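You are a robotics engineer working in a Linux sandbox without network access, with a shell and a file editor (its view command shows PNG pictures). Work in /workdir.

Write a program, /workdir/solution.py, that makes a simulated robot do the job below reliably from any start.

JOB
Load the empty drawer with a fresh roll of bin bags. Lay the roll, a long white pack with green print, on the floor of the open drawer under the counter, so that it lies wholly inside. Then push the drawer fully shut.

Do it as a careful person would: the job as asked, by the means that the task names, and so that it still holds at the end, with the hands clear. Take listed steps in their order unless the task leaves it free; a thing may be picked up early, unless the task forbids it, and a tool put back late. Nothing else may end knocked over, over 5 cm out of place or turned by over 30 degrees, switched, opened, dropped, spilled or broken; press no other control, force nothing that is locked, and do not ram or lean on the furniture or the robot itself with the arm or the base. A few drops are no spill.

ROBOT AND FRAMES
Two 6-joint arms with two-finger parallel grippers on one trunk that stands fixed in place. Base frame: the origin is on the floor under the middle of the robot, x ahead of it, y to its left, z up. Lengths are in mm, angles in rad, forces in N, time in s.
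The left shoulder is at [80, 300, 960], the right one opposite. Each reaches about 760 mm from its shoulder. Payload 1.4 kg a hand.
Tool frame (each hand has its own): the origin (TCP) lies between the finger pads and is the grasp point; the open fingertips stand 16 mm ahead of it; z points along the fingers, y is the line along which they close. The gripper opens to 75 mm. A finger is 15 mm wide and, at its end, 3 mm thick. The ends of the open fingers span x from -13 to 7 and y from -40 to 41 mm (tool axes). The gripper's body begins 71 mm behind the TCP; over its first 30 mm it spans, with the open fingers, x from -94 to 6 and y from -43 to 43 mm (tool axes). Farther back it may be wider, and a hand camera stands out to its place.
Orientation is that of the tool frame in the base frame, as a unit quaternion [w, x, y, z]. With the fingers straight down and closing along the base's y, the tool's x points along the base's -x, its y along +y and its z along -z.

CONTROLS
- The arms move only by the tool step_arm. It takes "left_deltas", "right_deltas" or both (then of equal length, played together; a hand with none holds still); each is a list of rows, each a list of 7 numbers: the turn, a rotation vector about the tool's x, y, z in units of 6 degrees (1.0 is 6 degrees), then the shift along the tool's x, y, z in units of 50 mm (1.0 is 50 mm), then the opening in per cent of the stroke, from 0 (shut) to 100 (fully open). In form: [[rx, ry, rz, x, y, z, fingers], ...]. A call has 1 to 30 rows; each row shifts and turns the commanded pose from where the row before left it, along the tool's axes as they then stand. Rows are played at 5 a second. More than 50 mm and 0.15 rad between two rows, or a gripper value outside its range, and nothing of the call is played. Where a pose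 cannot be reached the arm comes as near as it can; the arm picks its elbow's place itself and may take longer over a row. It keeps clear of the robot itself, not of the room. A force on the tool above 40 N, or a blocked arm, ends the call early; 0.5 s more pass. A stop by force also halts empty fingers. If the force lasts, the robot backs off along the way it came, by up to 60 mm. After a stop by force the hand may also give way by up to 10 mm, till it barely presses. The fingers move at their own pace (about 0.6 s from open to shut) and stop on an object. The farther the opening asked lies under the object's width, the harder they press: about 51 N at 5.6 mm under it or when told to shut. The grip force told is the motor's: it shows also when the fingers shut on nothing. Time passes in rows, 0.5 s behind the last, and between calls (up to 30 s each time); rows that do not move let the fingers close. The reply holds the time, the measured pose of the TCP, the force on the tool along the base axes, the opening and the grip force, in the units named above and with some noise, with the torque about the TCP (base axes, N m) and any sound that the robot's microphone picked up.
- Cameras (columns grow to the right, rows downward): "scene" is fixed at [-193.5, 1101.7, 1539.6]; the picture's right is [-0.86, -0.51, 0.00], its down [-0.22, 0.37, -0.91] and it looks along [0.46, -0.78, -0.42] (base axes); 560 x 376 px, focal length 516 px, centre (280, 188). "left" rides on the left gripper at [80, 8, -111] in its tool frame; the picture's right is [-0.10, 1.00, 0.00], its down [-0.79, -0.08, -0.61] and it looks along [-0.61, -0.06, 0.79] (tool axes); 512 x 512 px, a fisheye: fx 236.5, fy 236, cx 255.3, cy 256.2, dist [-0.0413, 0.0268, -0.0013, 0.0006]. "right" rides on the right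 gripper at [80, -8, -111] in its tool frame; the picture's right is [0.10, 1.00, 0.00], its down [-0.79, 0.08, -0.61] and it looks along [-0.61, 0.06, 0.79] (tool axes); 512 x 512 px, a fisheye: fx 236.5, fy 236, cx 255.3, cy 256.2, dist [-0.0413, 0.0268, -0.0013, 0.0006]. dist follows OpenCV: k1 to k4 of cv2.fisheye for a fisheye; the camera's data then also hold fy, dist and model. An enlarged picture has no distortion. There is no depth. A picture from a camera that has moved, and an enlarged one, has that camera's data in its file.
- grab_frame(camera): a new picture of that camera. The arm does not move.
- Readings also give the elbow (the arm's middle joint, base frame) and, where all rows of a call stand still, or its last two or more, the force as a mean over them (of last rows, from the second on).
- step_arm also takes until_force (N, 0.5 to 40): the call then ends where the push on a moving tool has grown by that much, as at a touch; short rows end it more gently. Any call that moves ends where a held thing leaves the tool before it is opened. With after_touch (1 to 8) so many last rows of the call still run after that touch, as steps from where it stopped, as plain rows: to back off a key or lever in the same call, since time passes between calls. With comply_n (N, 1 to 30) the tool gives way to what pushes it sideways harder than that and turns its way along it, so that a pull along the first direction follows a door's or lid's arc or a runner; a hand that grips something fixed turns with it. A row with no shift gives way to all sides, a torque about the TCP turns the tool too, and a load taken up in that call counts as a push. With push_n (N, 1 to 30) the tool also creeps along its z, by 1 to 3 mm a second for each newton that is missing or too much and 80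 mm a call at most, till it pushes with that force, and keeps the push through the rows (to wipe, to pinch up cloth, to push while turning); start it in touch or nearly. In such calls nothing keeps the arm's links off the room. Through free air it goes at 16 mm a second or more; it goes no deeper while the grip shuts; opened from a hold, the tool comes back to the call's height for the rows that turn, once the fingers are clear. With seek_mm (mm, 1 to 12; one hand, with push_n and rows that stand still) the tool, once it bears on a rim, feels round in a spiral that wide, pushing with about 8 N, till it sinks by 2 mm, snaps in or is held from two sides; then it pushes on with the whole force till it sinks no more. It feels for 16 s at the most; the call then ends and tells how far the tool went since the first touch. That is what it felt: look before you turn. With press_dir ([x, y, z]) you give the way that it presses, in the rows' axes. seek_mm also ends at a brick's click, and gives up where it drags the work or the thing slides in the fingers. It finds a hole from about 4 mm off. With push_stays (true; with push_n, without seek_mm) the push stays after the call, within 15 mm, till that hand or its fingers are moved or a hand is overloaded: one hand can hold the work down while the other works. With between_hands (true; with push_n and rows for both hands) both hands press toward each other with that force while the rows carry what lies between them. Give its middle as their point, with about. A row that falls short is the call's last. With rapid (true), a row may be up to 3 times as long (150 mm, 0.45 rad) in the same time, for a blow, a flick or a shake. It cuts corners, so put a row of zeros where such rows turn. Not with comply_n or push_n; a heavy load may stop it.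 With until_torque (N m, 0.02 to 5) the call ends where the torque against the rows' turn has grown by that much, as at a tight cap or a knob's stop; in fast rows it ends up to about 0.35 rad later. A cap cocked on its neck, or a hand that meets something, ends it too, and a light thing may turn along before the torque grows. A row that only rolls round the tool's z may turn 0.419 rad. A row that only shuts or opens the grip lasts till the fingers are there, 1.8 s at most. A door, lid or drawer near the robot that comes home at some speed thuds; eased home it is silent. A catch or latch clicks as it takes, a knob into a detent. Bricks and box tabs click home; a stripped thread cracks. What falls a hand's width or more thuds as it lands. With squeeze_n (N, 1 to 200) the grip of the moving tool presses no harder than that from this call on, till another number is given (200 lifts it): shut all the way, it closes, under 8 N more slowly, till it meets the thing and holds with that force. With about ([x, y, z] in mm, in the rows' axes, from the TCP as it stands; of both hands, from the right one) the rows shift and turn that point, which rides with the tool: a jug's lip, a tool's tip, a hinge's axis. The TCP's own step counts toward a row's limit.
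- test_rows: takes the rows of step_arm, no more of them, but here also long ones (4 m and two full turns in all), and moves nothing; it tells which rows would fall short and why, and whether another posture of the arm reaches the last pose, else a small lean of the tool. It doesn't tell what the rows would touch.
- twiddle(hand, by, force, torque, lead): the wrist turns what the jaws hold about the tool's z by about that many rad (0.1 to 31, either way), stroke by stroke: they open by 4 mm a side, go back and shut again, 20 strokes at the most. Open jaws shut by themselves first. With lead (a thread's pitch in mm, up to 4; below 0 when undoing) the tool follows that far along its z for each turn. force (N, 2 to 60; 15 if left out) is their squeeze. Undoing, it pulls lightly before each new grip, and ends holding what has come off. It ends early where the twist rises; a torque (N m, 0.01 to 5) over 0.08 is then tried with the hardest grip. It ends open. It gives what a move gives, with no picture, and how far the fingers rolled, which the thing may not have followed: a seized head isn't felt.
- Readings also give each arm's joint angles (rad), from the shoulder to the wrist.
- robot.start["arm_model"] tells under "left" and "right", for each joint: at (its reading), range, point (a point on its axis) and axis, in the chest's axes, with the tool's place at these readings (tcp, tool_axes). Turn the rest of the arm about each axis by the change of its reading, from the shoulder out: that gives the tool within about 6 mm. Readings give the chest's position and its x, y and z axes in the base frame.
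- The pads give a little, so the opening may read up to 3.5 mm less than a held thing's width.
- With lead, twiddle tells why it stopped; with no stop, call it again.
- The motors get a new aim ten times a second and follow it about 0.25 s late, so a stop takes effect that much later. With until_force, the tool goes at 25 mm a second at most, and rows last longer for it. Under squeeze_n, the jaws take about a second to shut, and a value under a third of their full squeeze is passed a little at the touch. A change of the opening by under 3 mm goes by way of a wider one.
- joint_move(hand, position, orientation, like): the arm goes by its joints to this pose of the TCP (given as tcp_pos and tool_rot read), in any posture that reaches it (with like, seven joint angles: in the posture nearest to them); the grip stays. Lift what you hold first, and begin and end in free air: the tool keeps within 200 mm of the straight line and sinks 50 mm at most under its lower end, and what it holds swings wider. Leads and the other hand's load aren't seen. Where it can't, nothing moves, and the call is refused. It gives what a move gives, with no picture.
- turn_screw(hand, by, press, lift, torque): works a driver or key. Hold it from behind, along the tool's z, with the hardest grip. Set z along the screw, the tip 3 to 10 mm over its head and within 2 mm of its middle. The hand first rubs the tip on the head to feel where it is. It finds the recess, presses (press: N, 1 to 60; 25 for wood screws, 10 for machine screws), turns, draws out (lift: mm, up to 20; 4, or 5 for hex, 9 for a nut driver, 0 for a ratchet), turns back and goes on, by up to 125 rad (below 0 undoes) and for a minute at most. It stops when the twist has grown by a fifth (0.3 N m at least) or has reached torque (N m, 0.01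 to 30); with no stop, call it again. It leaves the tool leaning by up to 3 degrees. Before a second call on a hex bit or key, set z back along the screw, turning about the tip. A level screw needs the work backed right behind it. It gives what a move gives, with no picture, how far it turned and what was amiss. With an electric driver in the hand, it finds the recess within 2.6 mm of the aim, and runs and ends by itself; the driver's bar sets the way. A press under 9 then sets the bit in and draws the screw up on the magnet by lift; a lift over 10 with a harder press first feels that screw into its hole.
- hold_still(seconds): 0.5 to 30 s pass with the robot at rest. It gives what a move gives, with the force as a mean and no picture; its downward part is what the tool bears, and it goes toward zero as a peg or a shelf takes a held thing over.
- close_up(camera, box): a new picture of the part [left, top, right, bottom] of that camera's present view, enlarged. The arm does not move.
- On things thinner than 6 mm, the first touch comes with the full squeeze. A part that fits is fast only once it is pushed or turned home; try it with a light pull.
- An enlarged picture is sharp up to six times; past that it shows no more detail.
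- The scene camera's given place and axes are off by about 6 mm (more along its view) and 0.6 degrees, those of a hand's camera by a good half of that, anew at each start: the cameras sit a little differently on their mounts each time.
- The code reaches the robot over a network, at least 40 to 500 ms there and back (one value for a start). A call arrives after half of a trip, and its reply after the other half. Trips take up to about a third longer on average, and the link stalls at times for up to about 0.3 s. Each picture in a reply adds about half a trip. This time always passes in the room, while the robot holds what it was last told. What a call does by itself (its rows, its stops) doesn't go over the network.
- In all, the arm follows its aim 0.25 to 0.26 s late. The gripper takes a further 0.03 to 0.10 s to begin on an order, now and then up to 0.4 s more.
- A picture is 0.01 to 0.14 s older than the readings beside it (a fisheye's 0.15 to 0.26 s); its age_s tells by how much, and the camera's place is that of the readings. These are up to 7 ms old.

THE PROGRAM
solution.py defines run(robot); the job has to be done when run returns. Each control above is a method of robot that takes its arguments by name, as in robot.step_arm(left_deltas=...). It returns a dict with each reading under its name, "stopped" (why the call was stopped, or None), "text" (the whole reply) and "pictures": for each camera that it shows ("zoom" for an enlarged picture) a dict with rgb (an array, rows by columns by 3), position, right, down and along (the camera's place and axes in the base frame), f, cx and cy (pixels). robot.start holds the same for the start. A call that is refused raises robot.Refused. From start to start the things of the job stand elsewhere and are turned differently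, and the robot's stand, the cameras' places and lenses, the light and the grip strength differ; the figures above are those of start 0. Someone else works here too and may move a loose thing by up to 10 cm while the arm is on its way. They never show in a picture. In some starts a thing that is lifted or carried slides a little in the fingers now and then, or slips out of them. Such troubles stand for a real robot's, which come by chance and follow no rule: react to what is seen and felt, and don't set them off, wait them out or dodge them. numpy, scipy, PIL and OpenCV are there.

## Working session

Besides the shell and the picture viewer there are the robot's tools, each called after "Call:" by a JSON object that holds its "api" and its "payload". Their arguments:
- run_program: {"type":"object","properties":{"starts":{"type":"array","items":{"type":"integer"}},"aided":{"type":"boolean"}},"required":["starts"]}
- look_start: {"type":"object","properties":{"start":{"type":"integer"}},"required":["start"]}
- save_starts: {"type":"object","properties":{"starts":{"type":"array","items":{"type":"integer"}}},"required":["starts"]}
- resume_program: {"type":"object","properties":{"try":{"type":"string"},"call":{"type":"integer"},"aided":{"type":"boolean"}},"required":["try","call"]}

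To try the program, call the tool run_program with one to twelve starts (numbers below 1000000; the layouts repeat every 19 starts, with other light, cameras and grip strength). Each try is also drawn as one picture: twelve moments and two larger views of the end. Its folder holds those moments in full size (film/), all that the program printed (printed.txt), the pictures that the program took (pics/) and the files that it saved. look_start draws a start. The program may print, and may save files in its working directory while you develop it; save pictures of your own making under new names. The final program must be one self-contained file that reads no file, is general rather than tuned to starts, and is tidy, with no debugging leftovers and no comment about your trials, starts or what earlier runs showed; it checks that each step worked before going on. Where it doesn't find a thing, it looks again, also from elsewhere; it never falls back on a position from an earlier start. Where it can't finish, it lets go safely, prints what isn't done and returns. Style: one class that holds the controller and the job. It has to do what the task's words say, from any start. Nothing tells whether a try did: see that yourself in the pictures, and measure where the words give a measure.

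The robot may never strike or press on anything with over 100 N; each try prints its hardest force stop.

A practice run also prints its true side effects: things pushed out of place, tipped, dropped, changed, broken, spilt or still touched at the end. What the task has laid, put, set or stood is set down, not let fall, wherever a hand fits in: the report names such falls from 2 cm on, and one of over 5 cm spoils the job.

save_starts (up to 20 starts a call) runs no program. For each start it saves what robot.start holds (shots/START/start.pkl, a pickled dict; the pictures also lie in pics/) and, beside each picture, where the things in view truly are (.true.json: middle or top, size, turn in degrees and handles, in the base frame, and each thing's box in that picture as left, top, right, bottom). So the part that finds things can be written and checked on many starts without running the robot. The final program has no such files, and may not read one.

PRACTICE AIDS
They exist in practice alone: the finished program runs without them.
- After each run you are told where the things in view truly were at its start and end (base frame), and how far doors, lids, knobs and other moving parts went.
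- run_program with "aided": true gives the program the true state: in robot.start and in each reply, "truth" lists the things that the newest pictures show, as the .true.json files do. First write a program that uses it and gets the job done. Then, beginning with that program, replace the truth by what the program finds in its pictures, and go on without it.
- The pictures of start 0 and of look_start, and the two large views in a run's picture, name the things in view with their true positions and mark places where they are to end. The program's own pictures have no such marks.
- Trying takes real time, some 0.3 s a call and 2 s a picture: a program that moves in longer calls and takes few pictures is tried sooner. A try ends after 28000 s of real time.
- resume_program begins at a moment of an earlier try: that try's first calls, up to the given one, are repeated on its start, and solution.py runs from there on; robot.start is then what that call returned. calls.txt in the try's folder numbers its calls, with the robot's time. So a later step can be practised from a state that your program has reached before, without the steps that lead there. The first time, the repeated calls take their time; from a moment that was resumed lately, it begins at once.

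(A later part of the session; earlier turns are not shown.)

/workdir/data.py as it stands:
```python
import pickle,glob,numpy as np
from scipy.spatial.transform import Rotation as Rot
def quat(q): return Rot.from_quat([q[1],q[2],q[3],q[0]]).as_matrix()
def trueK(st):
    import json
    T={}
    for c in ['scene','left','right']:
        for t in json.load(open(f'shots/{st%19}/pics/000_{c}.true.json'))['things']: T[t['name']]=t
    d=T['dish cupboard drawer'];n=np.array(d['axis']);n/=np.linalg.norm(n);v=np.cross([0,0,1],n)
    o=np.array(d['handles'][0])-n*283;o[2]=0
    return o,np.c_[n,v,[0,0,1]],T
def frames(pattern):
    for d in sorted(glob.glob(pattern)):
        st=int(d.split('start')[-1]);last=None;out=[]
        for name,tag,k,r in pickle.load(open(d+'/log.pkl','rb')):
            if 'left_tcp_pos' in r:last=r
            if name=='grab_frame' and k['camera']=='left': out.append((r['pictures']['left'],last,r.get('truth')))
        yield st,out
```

View /workdir/my/a.png

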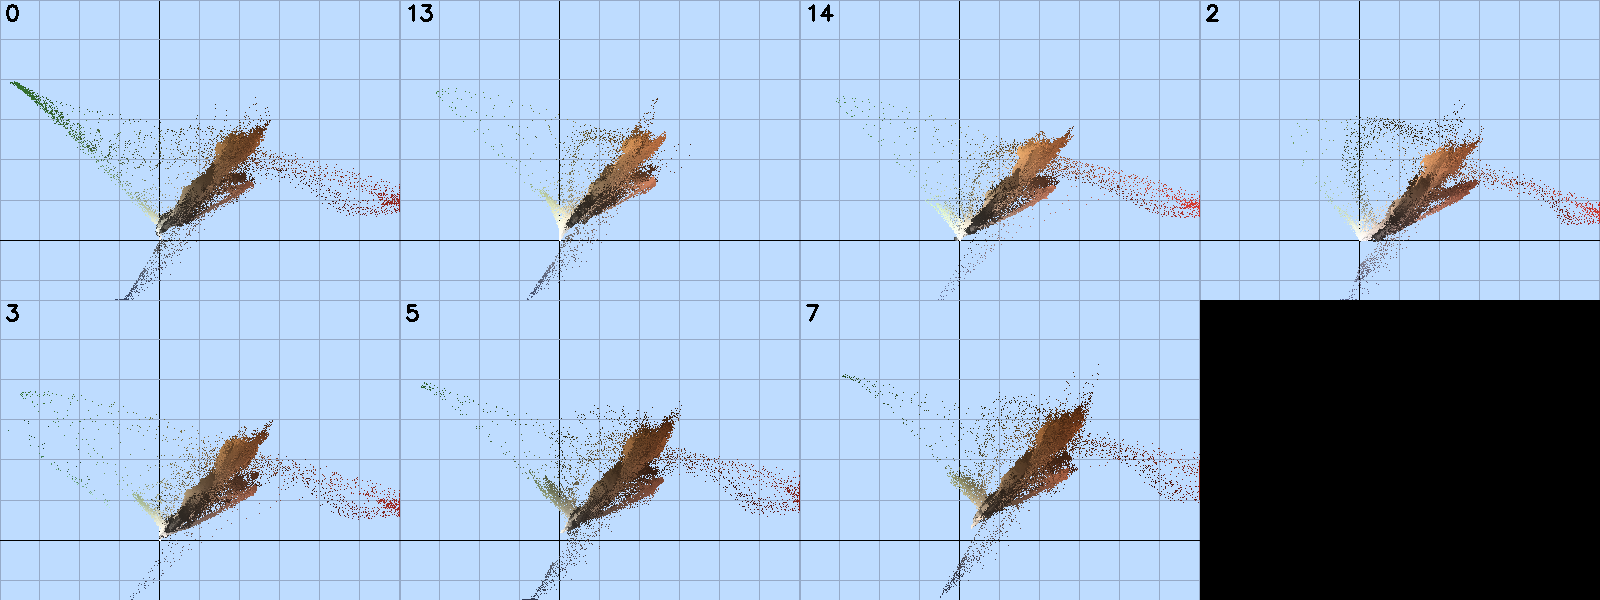

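```bash
cd /workdir; cat > vis.py <<'E'
import cv2
import numpy as np
from scipy.ndimage import map_coordinates, uniform_filter1d
from scipy.optimize import least_squares
from scipy.spatial.transform import Rotation
def turn(v): return Rotation.from_rotvec(v).as_matrix()
def quat(q): return Rotation.from_quat([q[1],q[2],q[3],q[0]]).as_matrix()
WHITE,ROOM,STONE,WOOD,GREEN=range(5)
COLOURS=np.array([[0,0],[.18,.21],[.38,.45],[.42,.26],[-.3,.35]])
def furniture(slide):
    front=slide-53
    return [(STONE,(-620,-302,880),(0,305,910)),
      (WOOD,(front,-277,735),(front+17,277,872)),
      (WHITE,(-500,-247,745),(front,247,768)),
      (WHITE,(-500,-247,745),(front,-235,842)),
      (WHITE,(-500,235,745),(front,247,842)),
      (WHITE,(front-12,-247,745),(front,247,842)),
      (WHITE,(-620,-1065,0),(-2,-305,914)),
      (-1,(-600,-305,0),(-36,300,732)),
      (-1,(-600,-305,0),(-53,-250,880)),
      (-1,(-600,250,0),(-53,305,880)),
      (-1,(0,-1040,720),(65,-330,790)),
      ]
def pixel(p,d):
    r=np.hypot(d[...,0],d[...,1]);th=np.arctan2(r,d[...,2]);k=p['dist'];t2=th*th
    s=th*(1+t2*(k[0]+t2*(k[1]+t2*(k[2]+t2*k[3]))))/np.maximum(r,1e-9)
    return np.stack([p['cx']+p['f']*s*d[...,0],p['cy']+p['fy']*s*d[...,1]],-1)
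def hand_parts(gap):
    h=gap/2
    parts=[[(x,s*y,z) for x,y,z in [(7,h,16),(-13,h,16),(7,h+4,16),(7,h,-70),(7,h+22,-62),(-90,h+22,-62),(-90,h,-62)]] for s in (-1,1)]
    parts.append([(x,y,z) for x in (-94,6) for y in (-48,48) for z in (-60,-88)])
    parts.append([(x,y,z) for x in (-70,-14) for y in (-28,28) for z in (-80,-170)])
    return [np.array(p,float) for p in parts]
class View:
    def __init__(s,pic,read,hand='left',cast=None):
        s.pic=pic;s.tcp=np.array(read[hand+'_tcp_pos']);s.R=quat(read[hand+'_tool_rot'])
        s.axes=np.c_[pic['right'],pic['down'],pic['along']];s.pos=np.array(pic['position'])
        rgb=cv2.GaussianBlur(np.array(pic['rgb']).astype(np.float32),(0,0),.8)
        L=np.log(rgb+8);ch=np.dstack([L[...,0]-L[...,1],L[...,1]-L[...,2]])
        s.bright=rgb.max(2)
        mask=np.zeros(s.bright.shape,np.uint8)
        cv2.circle(mask,(int(pic['cx']),int(pic['cy'])),262,1,-1)
        for part in hand_parts(read[hand+'_finger_gap']):
            pts=np.concatenate([np.linspace(a,part,6).reshape(-1,3) for a in part])
            px=pixel(pic,(s.tcp+pts@s.R.T-s.pos)@s.axes).astype(np.int32)
            cv2.fillConvexPoly(mask,cv2.convexHull(px),0)
        s.free=cv2.erode(mask,np.ones((9,9),np.uint8))>0
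        if cast is None:
            lit=ch[s.free&(s.bright>90)&(s.bright<245)]
            warm=lit.sum(1);lo,hi=np.percentile(warm,[2,12])
            cast=np.median(lit[(warm>=lo)&(warm<=hi)],0)
        s.cast=cast
        s.ch=ch-cast*np.clip((255-s.bright)/20,0,1)[...,None]
        d=((s.ch[:,:,None]-COLOURS)**2).sum(-1)
        P=np.exp(-(d-d.min(2,keepdims=True))/(2*.07**2));P/=P.sum(2,keepdims=True)
        s.P=P*(s.free&(s.bright>32))[...,None]
    def camera(s,x):
        K=turn([0,0,x[2]]);E=turn(x[4:7])
        return (s.tcp+x[7:10]+E@(s.pos-s.tcp)-[x[0],x[1],0])@K,K.T@E@s.axes
    def project(s,x,P):
        c,A=s.camera(x);return pixel(s.pic,(P-c)@A)
def cast_rays(boxes,c,D):
    lo=np.array([b[1] for b in boxes]);hi=np.array([b[2] for b in boxes])
    inv=1/np.where(np.abs(D)<1e-9,1e-9,D)[:,None]
    a=(lo-c)*inv;b=(hi-c)*inv
    near=np.minimum(a,b).max(2);far=np.maximum(a,b).min(2)
    t=np.where((near<far)&(near>0),near,np.inf)
    k=t.argmin(1);t=t.min(1)
    return np.where(np.isfinite(t),np.array([b[0] for b in boxes])[k],ROOM),t
def outline(view,x):
    boxes=furniture(x[3]);c,A=view.camera(x)
    P=[];T=[];S=[]
    for i,(lab,lo,hi) in enumerate(boxes[:6]):
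        for ax in range(3):
            run=np.arange(max(lo[ax],-400)+8,hi[ax]-4,12.)
            for a in (lo,hi):
                for b in (lo,hi):
                    p=np.zeros((len(run),3));p[:,ax]=run;p[:,(ax+1)%3]=a[(ax+1)%3];p[:,(ax+2)%3]=b[(ax+2)%3]
                    P.append(p);T.append(np.tile(np.eye(3)[ax],(len(run),1)));S.append(np.full(len(run),i>0))
    P,T,S=map(np.concatenate,(P,T,S))
    D=P-c;dist=np.linalg.norm(D,axis=1);D/=dist[:,None]
    N=np.cross(D,T);N/=np.linalg.norm(N,axis=1)[:,None]+1e-9
    la,ta=cast_rays(boxes,c,D+.002*N);lb,tb=cast_rays(boxes,c,D-.002*N)
    ok=(la!=lb)&(la>=0)&(lb>=0)&(np.abs(np.minimum(ta,tb)-dist)<10)&(D@A[:,2]>.3)
    P,T,N,S,la,lb=[a[ok] for a in (P,T,N,S,la,lb)]
    px=view.project(x,P);t=view.project(x,P+T)-px;n=np.c_[t[:,1],-t[:,0]];n/=np.linalg.norm(n,axis=1)[:,None]
    n*=np.sign(((view.project(x,P+N)-px)*n).sum(1))[:,None]
    ok=map_coordinates(view.free,px.T[::-1],order=0)
    return [a[ok] for a in (P,S,px,n,la,lb)]
def fit(view,x0,cov,reaches=(24,16,10,6,4),x=None):
    W=np.linalg.inv(np.linalg.cholesky(cov));x=(x0 if x is None else x).copy()
    for reach in reaches:
        P,S,px,n,la,lb=outline(view,x)
        off=np.arange(-reach-4,reach+4.1,.5)
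        q=px[:,None]+off[:,None]*n[:,None]
        prof=[map_coordinates(view.P,[q[...,1],q[...,0],np.broadcast_to(l[:,None],q.shape[:2])],order=1) for l in (la,lb)]
        a,b=[uniform_filter1d(p,7,axis=1) for p in prof]
        resp=np.minimum(a[:,8:],b[:,:-8])+.25*((a-b)[:,8:]-(a-b)[:,:-8]);off=off[4:-4]
        best=(resp*(1-.3*(off/reach)**2)).argmax(1);strength=resp[np.arange(len(P)),best]
        near=(np.abs(off-off[best][:,None])<=2.5)*np.clip(resp-.7*strength[:,None],0,None)+1e-9
        found=(near*off).sum(1)/near.sum(1)
        ok=strength>.6
        target=(px*n).sum(1)+found;s0=x[3];scale=max(1,reach/5)
        def miss(y): return ((view.project(y,P+np.outer(S,[y[3]-s0,0,0]))*n).sum(1)-target)[ok]
        def cost(y):
            r=miss(y)/scale
            return np.r_[.3*np.sign(r)*np.sqrt(np.log1p(r*r)),W@(y-x0)]
        sol=least_squares(cost,x,x_scale=np.sqrt(np.diag(cov)),method='lm',max_nfev=200);x=sol.x
    r=miss(x)
    return x,np.linalg.inv(sol.jac.T@sol.jac),(np.abs(r)<2).sum(),len(P),(px+found[:,None]*n)[ok]
def draw(view,x,found=None):
    im=np.array(view.pic['rgb'])[:,:,::-1].copy()
    im[~view.free]//=2
    im=cv2.resize(im,None,fx=2,fy=2)
    for p in outline(view,x)[2]: cv2.circle(im,(int(p[0]*2+1),int(p[1]*2+1)),2,(255,0,0),-1)
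    if found is not None:
        for p in found: cv2.circle(im,(int(p[0]*2+1),int(p[1]*2+1)),1,(0,255,255),-1)
    return im
E
cat > t1.py <<'E'
from vis import *
from data import *
import time
np.set_printoptions(suppress=True,precision=1,linewidth=200)
ims=[]
for st,fr in frames('runs/00[23]_start*'):
    o,K,T=trueK(st)
    for j,(pic,read,truth) in enumerate(fr):
        v=View(pic,read)
        x0=np.r_[o[:2],np.arctan2(K[1,0],K[0,0]),280,np.zeros(6)]
        cov=np.diag(np.r_[.1,.1,1e-4,10,[.07]*3,[15]*3]**2)
        t=time.time();x,C,n,m,f=fit(v,x0,cov)
        print(st,j,'cast',(v.cast*100).round(),'slide %.1f'%x[3],'e',np.degrees(x[4:7]),'etool',np.degrees(v.R.T@x[4:7]),'t',x[7:],'sd',np.sqrt(np.diag(C))[7:],n,m,'%.2f'%(time.time()-t))
        if j in(0,) : ims.append(cv2.resize(draw(v,x,f),None,fx=.75,fy=.75,interpolation=cv2.INTER_AREA)[:560])
cv2.imwrite('my/a.png',np.vstack([np.hstack(ims[:2]),np.hstack(ims[2:4])]))
E
python3 t1.py
```

```text
0 0 cast [0. 6.] slide 285.7 e [-2.7  0.9 -1.3] etool [ 3.   0.9 -0.2] t [-1.8 -5.8 -0.9] sd [ 8.3  5.5 10.8] 105 248 0.22
0 1 cast [1. 6.] slide 285.2 e [-1.7  0.6 -2.7] etool [3.1 0.5 0.7] t [-2.6 -6.5 -1.8] sd [12.2 11.1 13. ] 76 209 0.27
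0 2 cast [1. 6.] slide 279.0 e [-1.6  1.6 -0.6] etool [ 2.1  1.  -0.5] t [-0.  -5.3 -5. ] sd [9.1 7.3 9.3] 80 238 0.20
0 3 cast [1. 6.] slide 281.1 e [-3.   0.5 -1.2] etool [ 2.6 -1.8 -0.7] t [-3.7 -0.8 -6. ] sd [2.4 2.7 5.3] 106 201 0.15
13 0 cast [ 5. 10.] slide 283.0 e [ 2.3  4.1 -4.9] etool [-0.5  4.1  5.4] t [ 0.5 -6.2  0.3] sd [ 4.9  9.1 12.4] 78 205 0.18
13 1 cast [5. 9.] slide 283.3 e [ 0.6  3.3 -5.1] etool [0.8 3.  5.2] t [ 1.  -5.9 -6.1] sd [ 5.7  7.1 10.7] 81 230 0.21
13 2 cast [6. 9.] slide 282.3 e [ 1.2  3.1 -4.6] etool [0.9 3.2 4.6] t [ 0.7  0.8 -3.5] sd [ 4.4  7.7 12.5] 98 186 0.11
13 3 cast [4. 9.] slide 285.6 e [ 0.2  3.4 -4.2] etool [0.9 2.8 4.4] t [ -4.2 -11.5  -9.1] sd [3.7 3.8 7.7] 107 253 0.16
13 4 cast [13. 18.] slide 284.5 e [ 0.2  2.  -3.1] etool [2.2 1.7 2.4] t [-8.2 10.1  6.3] sd [ 8.2  9.5 12. ] 44 135 0.15
13 5 cast [4. 9.] slide 281.9 e [ 0.2  3.5 -4.1] etool [2.1 3.2 3.8] t [ 5.  -0.8 -8.7] sd [4.6 9.1 7.7] 80 216 0.19
14 0 cast [4. 5.] slide 285.4 e [-1.3  1.2  2.5] etool [ 0.4  1.2 -2.8] t [ 2.6 -3.1  2.1] sd [ 8.4  6.4 11.6] 102 251 0.14
14 1 cast [4. 5.] slide 279.2 e [0.2 0.7 2.9] etool [-0.8  0.8 -2.8] t [ 4.9 -7.9 -1.5] sd [ 9.6  7.8 11.3] 68 208 0.16
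14 2 cast [5. 6.] slide 281.6 e [1.4 1.1 2.7] etool [-1.3  1.7 -2.4] t [ 1.6 -8.7 -7.3] sd [ 8.2  8.1 12.8] 38 130 0.15
14 3 cast [4. 5.] slide 284.6 e [-1.3 -0.3  1. ] etool [ 0.8 -0.4 -1.5] t [ 4.4 -2.6 -3.2] sd [ 8.7  4.1 11.5] 79 235 0.14
14 4 cast [10.  9.] slide 283.5 e [-4.2  0.5  0.8] etool [ 2.2 -3.1 -2.1] t [2.8 2.7 0.3] sd [12.9 12.1  9.1] 78 174 0.15
14 5 cast [3. 4.] slide 277.4 e [ 1.3 -0.1  2.5] etool [-2.3  0.5 -1.4] t [-6.1 -0.9  6.5] sd [11.8 13.  12.5] 45 179 0.18
2 0 cast [9. 4.] slide 282.7 e [-2.   0.1  1.7] etool [ 1.4  0.1 -2.2] t [5.8 3.3 0.1] sd [ 7.8 10.2  7. ] 115 228 0.15
2 1 cast [7. 2.] slide 280.2 e [-1.2 -0.3  2. ] etool [ 0.6 -0.2 -2.2] t [ 7.1 -0.6  0.2] sd [5.4 9.7 6.1] 111 207 0.10
2 2 cast [4. 1.] slide 280.7 e [-1.1 -1.1  1.9] etool [ 0.4 -1.1 -2.2] t [ 4.4 -1.8 -2.3] sd [7.1 9.  5.8] 83 190 0.13
2 3 cast [5. 1.] slide 281.6 e [-1.3 -0.3  1.5] etool [ 0.5  0.  -2. ] t [ 6.4 -2.3  1.2] sd [5.3 6.3 6. ] 106 239 0.15
2 4 cast [16. 10.] slide 277.7 e [-1.4 -2.4  0.7] etool [-0.1 -2.7 -0.8] t [-4.8 -2.4 -6. ] sd [14.  13.7 10.2] 48 150 0.15
2 5 cast [11.  4.] slide 280.7 e [-2.4 -0.4  1. ] etool [ 1.4 -0.6 -2.2] t [0.5 2.3 3.1] sd [12.3 11.   7.2] 80 153 0.12
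3 0 cast [3. 4.] slide 290.9 e [ 1.6 -0.4  1.6] etool [-2.  -0.4 -0.9] t [-6.5  7.1 -1.8] sd [5.9 4.8 8.4] 159 284 0.16
3 1 cast [3. 4.] slide 286.0 e [ 2.1 -0.4  1.9] etool [-2.6  0.2 -1.1] t [-0.  -1.4  1.6] sd [4.8 4.5 7. ] 131 263 0.16
3 2 cast [3. 4.] slide 280.5 e [ 2.  -1.8  2.4] etool [-3.3 -0.3 -1.5] t [-1.6  0.6  2.5] sd [ 8.6  9.2 11.5] 120 229 0.13
3 3 cast [3. 4.] slide 287.2 e [1.1 0.  2.4] etool [-2.   0.2 -1.6] t [-7.1  0.9 -0.5] sd [4.8 4.2 8.4] 98 221 0.19
3 4 cast [3. 4.] slide 281.2 e [ 0.2 -1.6  2.5] etool [-2.5 -0.7 -1.5] t [-2.9  5.1 -4.2] sd [5.5 8.5 7.8] 114 177 0.10
3 5 cast [3. 4.] slide 285.5 e [ 1.7 -0.2  2.1] etool [-2.5  0.5 -0.8] t [-0.7 -6.9  1.4] sd [11.9  8.  11.2] 68 203 0.15
5 0 cast [5. 8.] slide 286.9 e [ 1.8 -1.5 -2.9] etool [-0.6 -1.5  3.4] t [ 2.1 -2.6  0.2] sd [ 9.1  4.8 10.6] 112 268 0.15
5 1 cast [6. 8.] slide 280.5 e [ 1.5 -2.4 -2.9] etool [-1.4 -1.8  3.3] t [ 6.5 -6.1 -3. ] sd [ 9.8  7.6 10.5] 84 230 0.15
5 2 cast [6. 8.] slide 283.1 e [-0.3 -1.3 -2.5] etool [ 0.1 -1.1  2.6] t [ 6.9 -7.8 -2. ] sd [ 7.3  9.7 11.3] 71 190 0.15
5 3 cast [5. 8.] slide 285.3 e [ 1.4 -1.  -2.9] etool [-0.2 -1.1  3.2] t [ 2.6 -6.1 -2.3] sd [8.  4.4 8.9] 92 232 0.14
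5 4 cast [6. 8.] slide 280.3 e [-1.1 -2.5 -2.5] etool [-0.5 -2.   3.1] t [-1.  -4.2 -4.9] sd [12.4 11.   9.3] 95 131 0.10
5 5 cast [6. 8.] slide 282.0 e [-0.4 -0.4 -2.5] etool [ 1.3 -0.7  2.1] t [ 2.3  4.5 -0.3] sd [10.8 11.3  6.9] 55 179 0.18
7 0 cast [10. 13.] slide 286.5 e [-0.1 -1.2 -2.4] etool [ 1.  -1.2  2.3] t [ 1.2 -0.7  1.5] sd [6.  4.4 8.3] 119 270 0.15
7 1 cast [11. 13.] slide 283.0 e [-0.6 -1.6 -2.4] etool [ 0.7 -1.8  2.2] t [ 3.9 -4.1 -3.5] sd [5.5 6.3 7.9] 101 222 0.19
7 2 cast [10. 12.] slide 283.3 e [ 0.3 -2.1 -2.1] etool [-1.  -1.4  2.5] t [ -2.3 -12.5  -6.2] sd [3.8 6.  8.1] 92 190 0.13
7 3 cast [10. 12.] slide 285.4 e [-0.5 -0.5 -2.4] etool [ 1.4 -0.7  1.9] t [ 2.2 -2.8  0.2] sd [6.1 4.2 7.8] 95 234 0.14
7 4 cast [11. 12.] slide 278.9 e [-1.  -1.1 -2.1] etool [ 0.3 -1.3  2.1] t [-2.1 -4.3 -2.2] sd [12.4 11.3  8. ] 100 132 0.10
7 5 cast [11. 12.] slide 280.2 e [ 0.2 -2.4 -1.8] etool [-0.2 -2.1  2.1] t [-7.  -3.9 -0.3] sd [10.5 11.   6.8] 57 180 0.13
```

View /workdir/my/a.png

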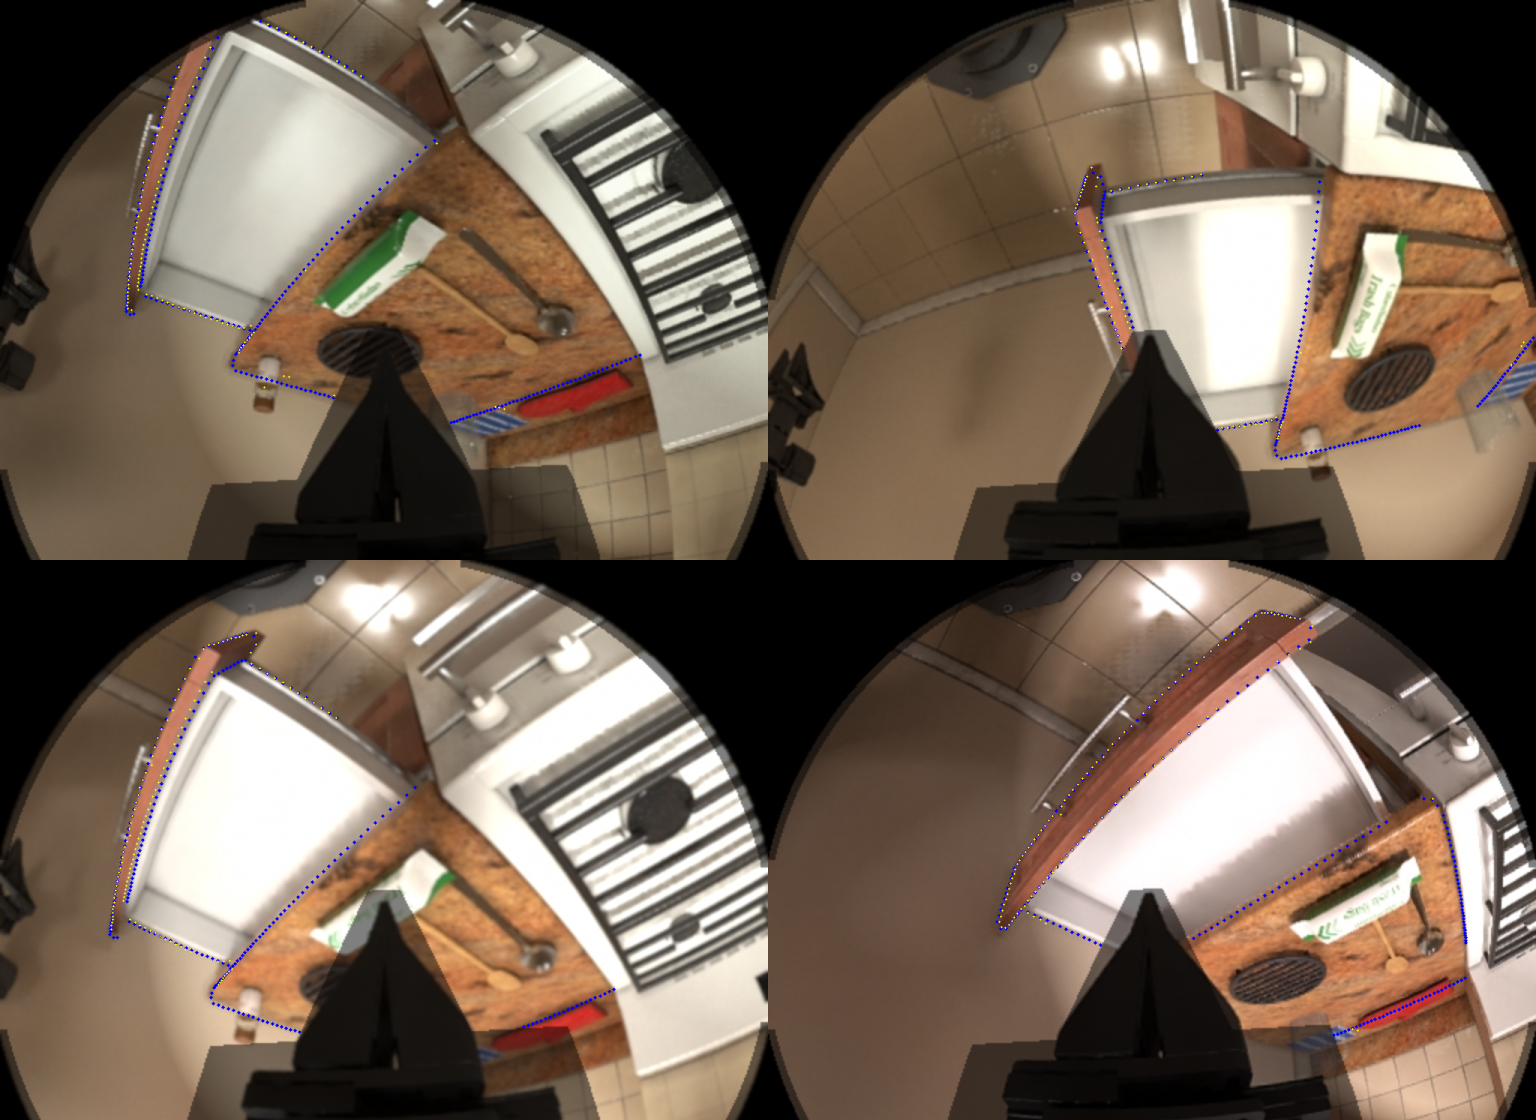

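```bash
cd /workdir; cat > t2.py <<'E'
from vis import *
from data import *
np.set_printoptions(suppress=True,precision=2,linewidth=220)
ims=[]
pal=np.array([[255,255,255],[90,90,90],[0,160,255],[0,0,200],[0,200,0]])
for st,fr in frames('runs/00[23]_start*'):
    pic,read,_=fr[0];v=View(pic,read)
    ims.append((v.P@pal).astype(np.uint8)[:340])
    if st in (0,14):
        im=np.array(pic['rgb']).astype(int);y=150 if st==0 else 180;x=222 if st==0 else 236
        print(im[y,x-10:x+10].T);print(v.ch[y,x-10:x+10].T)
cv2.imwrite('my/a.png',np.vstack([np.hstack(ims[:3]),np.hstack(ims[3:6])]))
E
python3 t2.py
```

```text
[[199 194 188 182 175 172 168 166 165 164 161 160 158 157 158 162 165 164 154 147]
 [194 188 183 177 170 167 163 160 159 158 155 154 152 151 151 152 152 146 131 121]
 [180 175 169 164 157 154 152 149 147 146 143 142 140 138 138 138 136 127 111 100]]
[[0.02 0.02 0.02 0.02 0.02 0.02 0.03 0.03 0.03 0.03 0.03 0.03 0.03 0.03 0.04 0.06 0.08 0.11 0.14 0.17]
 [0.01 0.01 0.01 0.01 0.01 0.01 0.01 0.01 0.01 0.01 0.01 0.01 0.02 0.02 0.03 0.04 0.05 0.07 0.09 0.11]]
[[225 220 215 211 204 198 192 189 187 185 182 181 178 176 177 176 181 187 189 187]
 [210 206 201 198 190 185 179 176 173 170 167 166 164 162 161 159 161 164 163 157]
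 [197 193 188 184 177 171 165 162 160 157 154 152 149 147 147 144 146 148 145 137]]
[[0.03 0.03 0.03 0.03 0.03 0.03 0.03 0.04 0.04 0.04 0.05 0.05 0.05 0.05 0.06 0.07 0.08 0.09 0.11 0.13]
 [0.01 0.01 0.01 0.01 0.02 0.02 0.02 0.02 0.02 0.02 0.03 0.03 0.04 0.04 0.04 0.04 0.04 0.05 0.06 0.08]]
```

View /workdir/my/a.png

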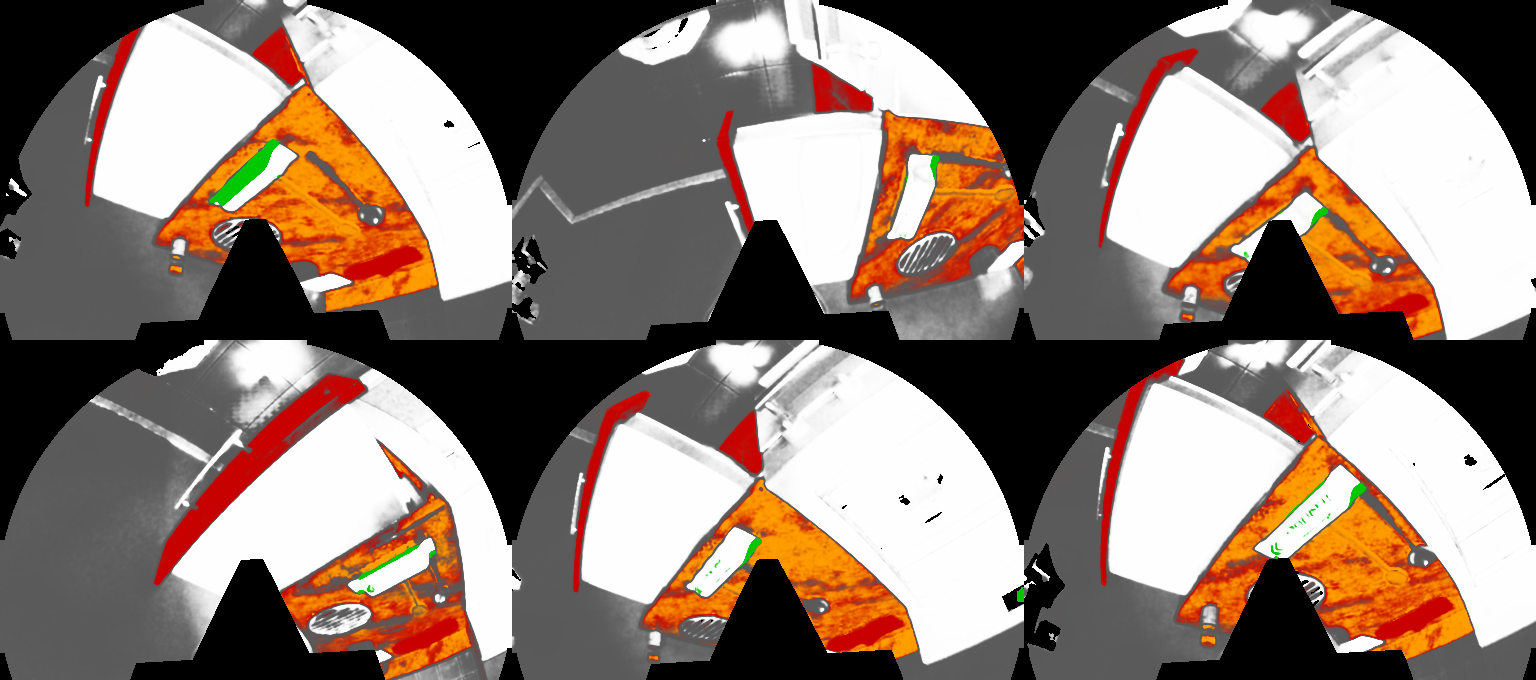

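```bash
cd /workdir; python3 - <<'E'
s=open('vis.py').read()
s=s.replace("(WHITE,(-620,-1065,0),(-2,-305,914))","(WHITE,(-620,-1065,0),(-2,-302,908))")
s=s.replace("""        d=((s.ch[:,:,None]-COLOURS)**2).sum(-1)
        P=np.exp(-(d-d.min(2,keepdims=True))/(2*.07**2));P/=P.sum(2,keepdims=True)
        s.P=P*(s.free&(s.bright>32))[...,None]
""","""        s.tone=s.ch@[2,.6];s.L=L
""")
s=s.replace("&(D@A[:,2]>.3)","&(D@A[:,2]>.3)&(P[:,0]>-450)")
a=s.index("        off=np.arange(-reach-4");b=s.index("        target=(px*n)")
s=s[:a]+"""        off=np.arange(-reach-5,reach+5.1,.5)
        q=(px[:,None]+off[:,None]*n[:,None]).astype(np.float32)
        get=lambda im:cv2.remap(im.astype(np.float32),q,None,cv2.INTER_LINEAR)
        ta,tb=TONE[la][:,None],TONE[lb][:,None]
        t=uniform_filter1d(np.clip((get(view.tone)-tb)/(ta-tb),0,1),9,axis=1)
        free=uniform_filter1d(get(view.free),13,axis=1)[:,10:-10]>.99
        step=(t[:,16:-4]-t[:,4:-16])*free
        Lp=get(view.L);sharp=np.linalg.norm(Lp[:,11:-9]-Lp[:,9:-11],axis=2);off=off[10:-10]
        resp=np.clip(step,0,1)**2*(sharp+.02)
        best=(resp*(1-.4*(off/reach)**2)).argmax(1);ii=np.arange(len(P))
        near=(np.abs(off-off[best][:,None])<=1.5)*np.clip(resp-.6*resp[ii,best][:,None],0,None)+1e-12
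        found=(near*off).sum(1)/near.sum(1)
        ok=step[ii,best]>.4
"""+s[b:]
s=s.replace("def furniture","TONE=np.array([0,.48,1,1])\ndef furniture")
open('vis.py','w').write(s)
s=open('t1.py').read()
s=s.replace("v=View(pic,read)","v=View(pic,read,cast=v.cast if j else None)")
open('t1.py','w').write(s)
E
python3 t1.py | cut -d' ' -f1,2,6-
```

```text
0 0 slide 288.8 e [-2.7  1.1 -0.8] etool [ 2.8  1.1 -0.6] t [-5.7 -8.   3.1] sd [3.7 4.3 6.5] 209 232 0.13
0 1 slide 284.6 e [-2.8  1.  -1.6] etool [ 3.1  1.  -0.8] t [-1.2 -7.9 -5.7] sd [2.8 5.4 8.7] 174 189 0.10
0 2 slide 283.2 e [-2.7  2.  -0.3] etool [ 2.9  1.  -1.4] t [-2.1 -3.8 -8.1] sd [1.8 3.4 4.6] 166 215 0.12
0 3 slide 281.7 e [-3.1  0.5 -0.9] etool [ 2.5 -1.8 -1. ] t [-4.5  1.2 -4.4] sd [2.3 2.4 5.1] 147 169 0.18
13 0 10.] slide 285.5 e [ 1.9  2.8 -4.4] etool [-0.3  2.8  4.7] t [-6.7 -8.1 -3.6] sd [3.8 6.2 8.7] 143 191 0.16
13 1 10.] slide 284.2 e [ 1.8  3.8 -4.7] etool [-0.4  3.5  5.2] t [  3.1 -12.2  -3.6] sd [2.6 4.1 7.5] 177 220 0.12
13 2 10.] slide 285.1 e [ 1.9  2.5 -4.3] etool [0.  2.7 4.6] t [-4.7 -3.2 -3.4] sd [3.1 6.1 6.4] 140 188 0.10
13 3 10.] slide 287.1 e [ 0.8  3.7 -4. ] etool [0.3 3.  4.6] t [  1.1 -14.6  -4.4] sd [2.1 2.9 5.5] 176 223 0.17
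13 4 10.] slide 282.0 e [ 3.6  1.7 -3.7] etool [-0.2  3.1  4.5] t [ 4.4  2.  -1.2] sd [3.2 8.2 7.8] 122 138 0.10
13 5 10.] slide 281.5 e [ 1.4  3.1 -3.7] etool [0.9 2.8 4.1] t [ 1.4 -2.7 -7.4] sd [2.1 7.3 5.3] 135 209 0.12
14 0 slide 290.5 e [-0.9  0.4  3. ] etool [-0.1  0.4 -3.1] t [-7.4 -7.7  6.6] sd [5.7 4.3 6.9] 193 263 0.19
14 1 slide 286.2 e [-1.   1.7  3.4] etool [ 0.4  1.3 -3.7] t [ 0.6 -5.6  0. ] sd [5.3 5.7 6.1] 162 209 0.10
14 2 slide 282.0 e [-0.1  1.1  3.5] etool [-0.3  0.8 -3.5] t [-1.5 -2.6 -9.1] sd [4.2 8.2 9. ] 79 110 0.10
14 3 slide 289.9 e [-1.1  0.5  2.7] etool [-0.1  0.6 -2.9] t [ -6.1 -10.3   5.4] sd [7.1 5.4 6. ] 158 229 0.15
14 4 slide 280.6 e [-0.2  2.1  2.8] etool [ 0.3  1.1 -3.3] t [-2.1  6.5 -7.1] sd [12.2  9.9  6.2] 126 185 0.17
14 5 slide 281.8 e [-1.9  1.6  2.8] etool [ 0.6  0.9 -3.5] t [-1.9 -1.  -5.8] sd [10.9  9.5  5.3] 73 137 0.13
2 0 slide 278.5 e [-1.8 -0.8  1.6] etool [ 1.2 -0.7 -2.1] t [ 7.3  3.1 -2.1] sd [4.6 7.3 4. ] 176 193 0.09
2 1 slide 278.7 e [-1.6 -0.8  1.6] etool [ 1.1 -0.7 -2.1] t [ 7.5  1.5 -1.8] sd [3.7 7.1 4.1] 159 179 0.10
2 2 slide 278.2 e [-2.  -1.1  1.5] etool [ 1.4 -1.3 -2.1] t [ 5.5  5.9 -3.2] sd [6.4 6.7 4.5] 133 157 0.10
2 3 slide 279.4 e [-1.5 -1.   1.4] etool [ 0.8 -0.6 -2. ] t [ 6.7 -1.2 -1.4] sd [3.5 5.5 3.5] 161 198 0.10
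2 4 slide 281.0 e [-1.6 -0.7  1. ] etool [ 0.6 -1.3 -1.5] t [ 0.2 -0.2 -5.5] sd [12.  13.   6.5] 87 152 0.13
2 5 slide 279.1 e [-1.7 -0.1  1.6] etool [ 0.6 -0.2 -2.3] t [-0.1  0.9  5.9] sd [11.7  8.7  5.1] 97 154 0.12
3 0 slide 289.5 e [ 2.8 -1.2  2. ] etool [-3.4 -1.2 -0.9] t [-15.2   0.1   7.7] sd [4.6 3.7 7.3] 210 260 0.14
3 1 slide 284.5 e [ 2.2 -0.7  2.1] etool [-2.8 -0.  -1.3] t [-0.2 -2.4  2.7] sd [4.9 4.4 5.6] 226 250 0.13
3 2 slide 284.6 e [ 1.6 -1.7  2.4] etool [-2.9 -0.5 -1.6] t [-0.9 -4.3 -1.5] sd [3.4 4.6 7.3] 168 209 0.13
3 3 slide 290.3 e [ 2.6 -0.8  1.9] etool [-3.2 -0.5 -0.5] t [-10.   -4.3  11.7] sd [5.2 4.1 6.6] 160 213 0.15
3 4 slide 282.3 e [ 0.6 -2.1  2.5] etool [-3.  -0.6 -1.2] t [-7.4  3.9 -3.1] sd [5.  7.  5.2] 139 179 0.10
3 5 slide 281.9 e [ 1.1 -1.   2.5] etool [-2.6 -0.4 -1.4] t [-1.9 -3.6 -2.3] sd [9.6 6.9 5.2] 110 157 0.10
5 0 slide 288.0 e [ 2.3 -1.5 -2.8] etool [-1.1 -1.5  3.5] t [ 0.5 -5.5  5.7] sd [3.7 4.  5.4] 205 256 0.11
5 1 slide 285.0 e [ 0.9 -1.  -2.8] etool [-0.4 -0.7  3. ] t [ 9.1 -7.3 -0. ] sd [4.9 5.8 5.5] 173 206 0.10
5 2 slide 282.7 e [ 0.5 -2.6 -2.6] etool [-1.3 -1.6  3.1] t [ 1.1 -9.  -4.8] sd [2.8 6.3 5.9] 139 175 0.10
5 3 slide 287.8 e [ 1.7 -1.  -3. ] etool [-0.4 -1.1  3.4] t [ 1.8 -7.6  2.2] sd [4.3 4.4 5.5] 161 217 0.14
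5 4 slide 280.5 e [-0.2 -3.  -2.5] etool [-1.2 -1.3  3.4] t [-3.  -8.  -4.4] sd [12.   9.9  7.2] 113 132 0.10
5 5 slide 283.3 e [ 1.5 -2.5 -2.5] etool [-0.9 -1.7  3.3] t [-1.  -7.4 -0.2] sd [9.7 7.1 5.2] 95 155 0.12
7 0 slide 286.7 e [ 1.  -1.7 -2.4] etool [-0.1 -1.7  2.6] t [-1.2 -6.6  8.7] sd [3.9 3.9 5.6] 226 257 0.12
7 1 slide 284.8 e [-0.4 -0.8 -2.1] etool [ 0.7 -0.9  2. ] t [ 5.8 -6.9  3.1] sd [5.  5.5 5.5] 191 207 0.10
7 2 slide 282.2 e [-0.5 -1.8 -1.9] etool [-0.2 -1.7  2. ] t [-1.7 -8.1 -3. ] sd [2.8 6.  5.7] 151 173 0.09
7 3 slide 287.3 e [ 0.9 -1.  -2.7] etool [ 0.2 -1.1  2.8] t [ 1.8 -8.3  9.6] sd [3.7 3.9 5.3] 187 222 0.13
7 4 slide 280.1 e [-0.7 -1.4 -2.1] etool [ 0.1 -1.2  2.4] t [-3.7 -6.6 -2.3] sd [12.  10.1  7.2] 117 131 0.10
7 5 slide 281.4 e [ 0.1 -1.8 -2.2] etool [ 0.3 -1.7  2.3] t [-1.3 -6.7  0.8] sd [9.5 6.7 5. ] 115 156 0.10
```

View /workdir/my/a.png

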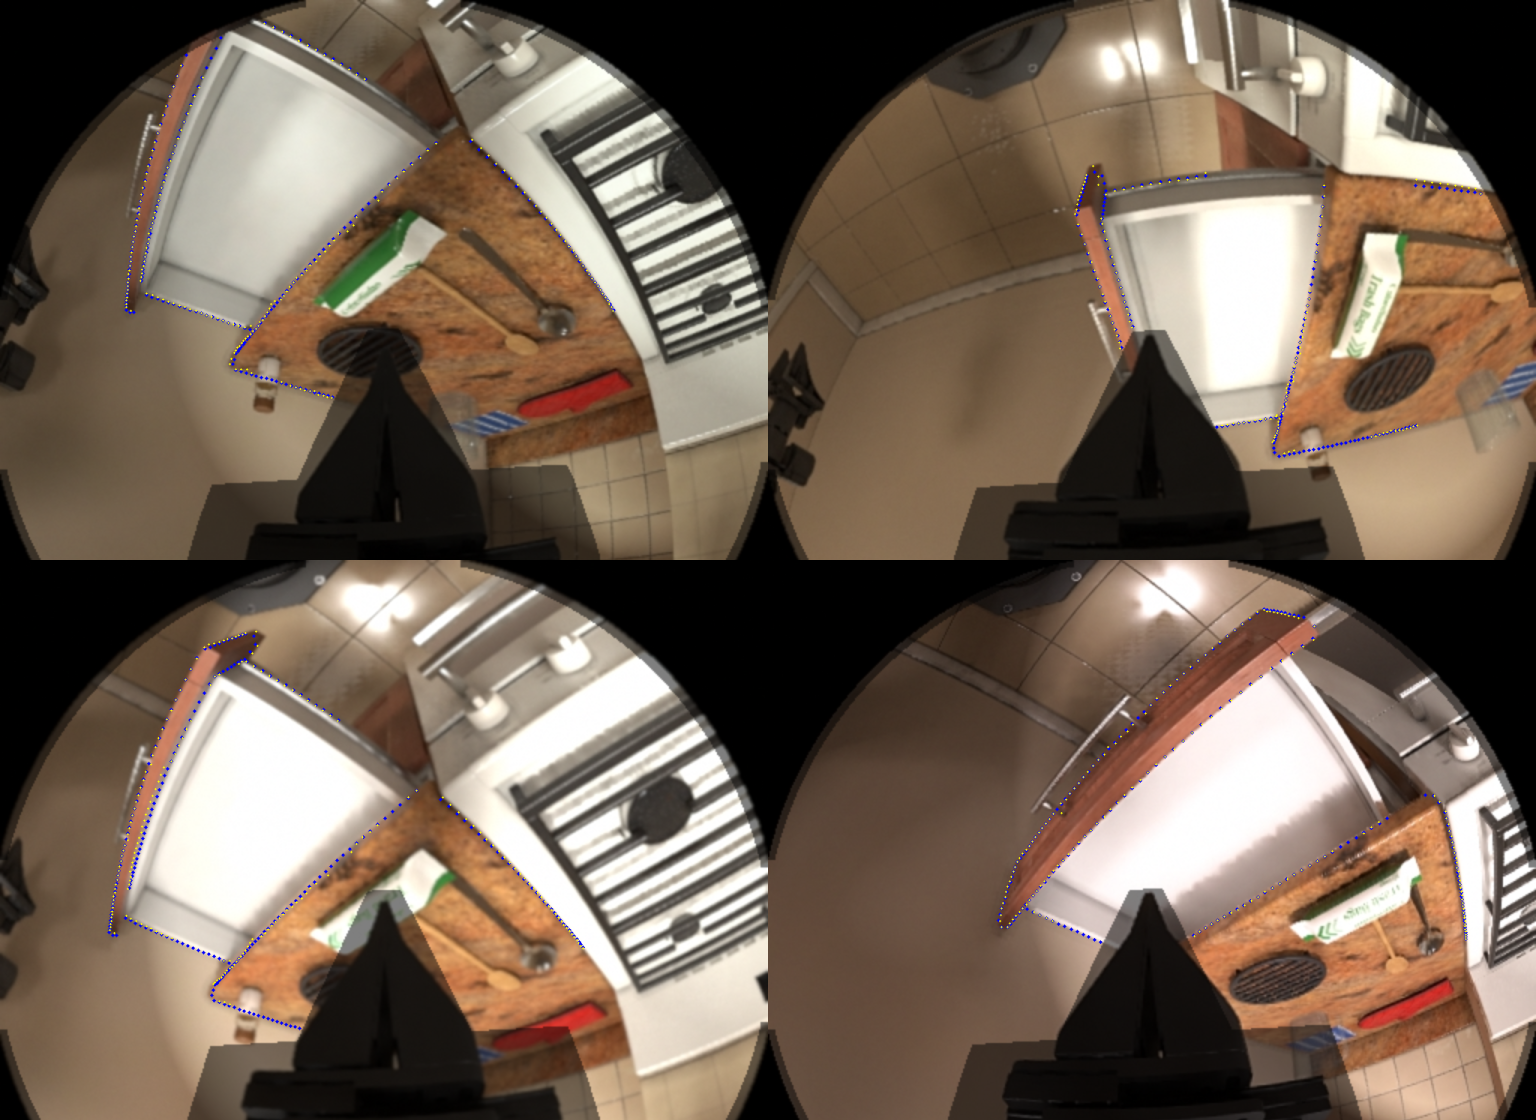

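```bash
cd /workdir; python3 - <<'E'
import pickle,numpy as np
def ray(st,px,py):
    p=pickle.load(open(f'shots/{st}/start.pkl','rb'))['pictures']['scene']
    d=p['along']+p['right']*(px-p['cx'])/p['f']+p['down']*(py-p['cy'])/p['f'];return p['position'],d/np.linalg.norm(d)
def tri(obs):
    A=np.zeros((3,3));b=np.zeros(3)
    for o in obs:
        c,d=ray(*o);M=np.eye(3)-np.outer(d,d);A+=M;b+=M@c
    return np.linalg.solve(A,b).round()
print('front left top',tri([(3,222,677-376),(2,1405-1120,293),(9,262,310),(11,1318-1120,298),(6,222,1073-752),(0,299,349),(8,1388-1120,1025-752)]))
print('front left bot',tri([(3,223,712-376),(9,262,337),(11,1319-1120,316),(6,223,1100-752)]))
print('back left top',tri([(9,380,358),(11,1346-1120,337),(8,1444-1120,1041-752),(16,844-560,1040-752)]))
print('back right top',tri([(9,549,221),(11,1623-1120,270),(8,1557-1120,968-752),(6,545,1002-752),(16,1005-560,975-752)]))
E
```

```text
front left top [150. 437. 858.]
front left bot [162. 428. 803.]
back left top [-97. 436. 865.]
back right top [ -96. -415.  869.]
```

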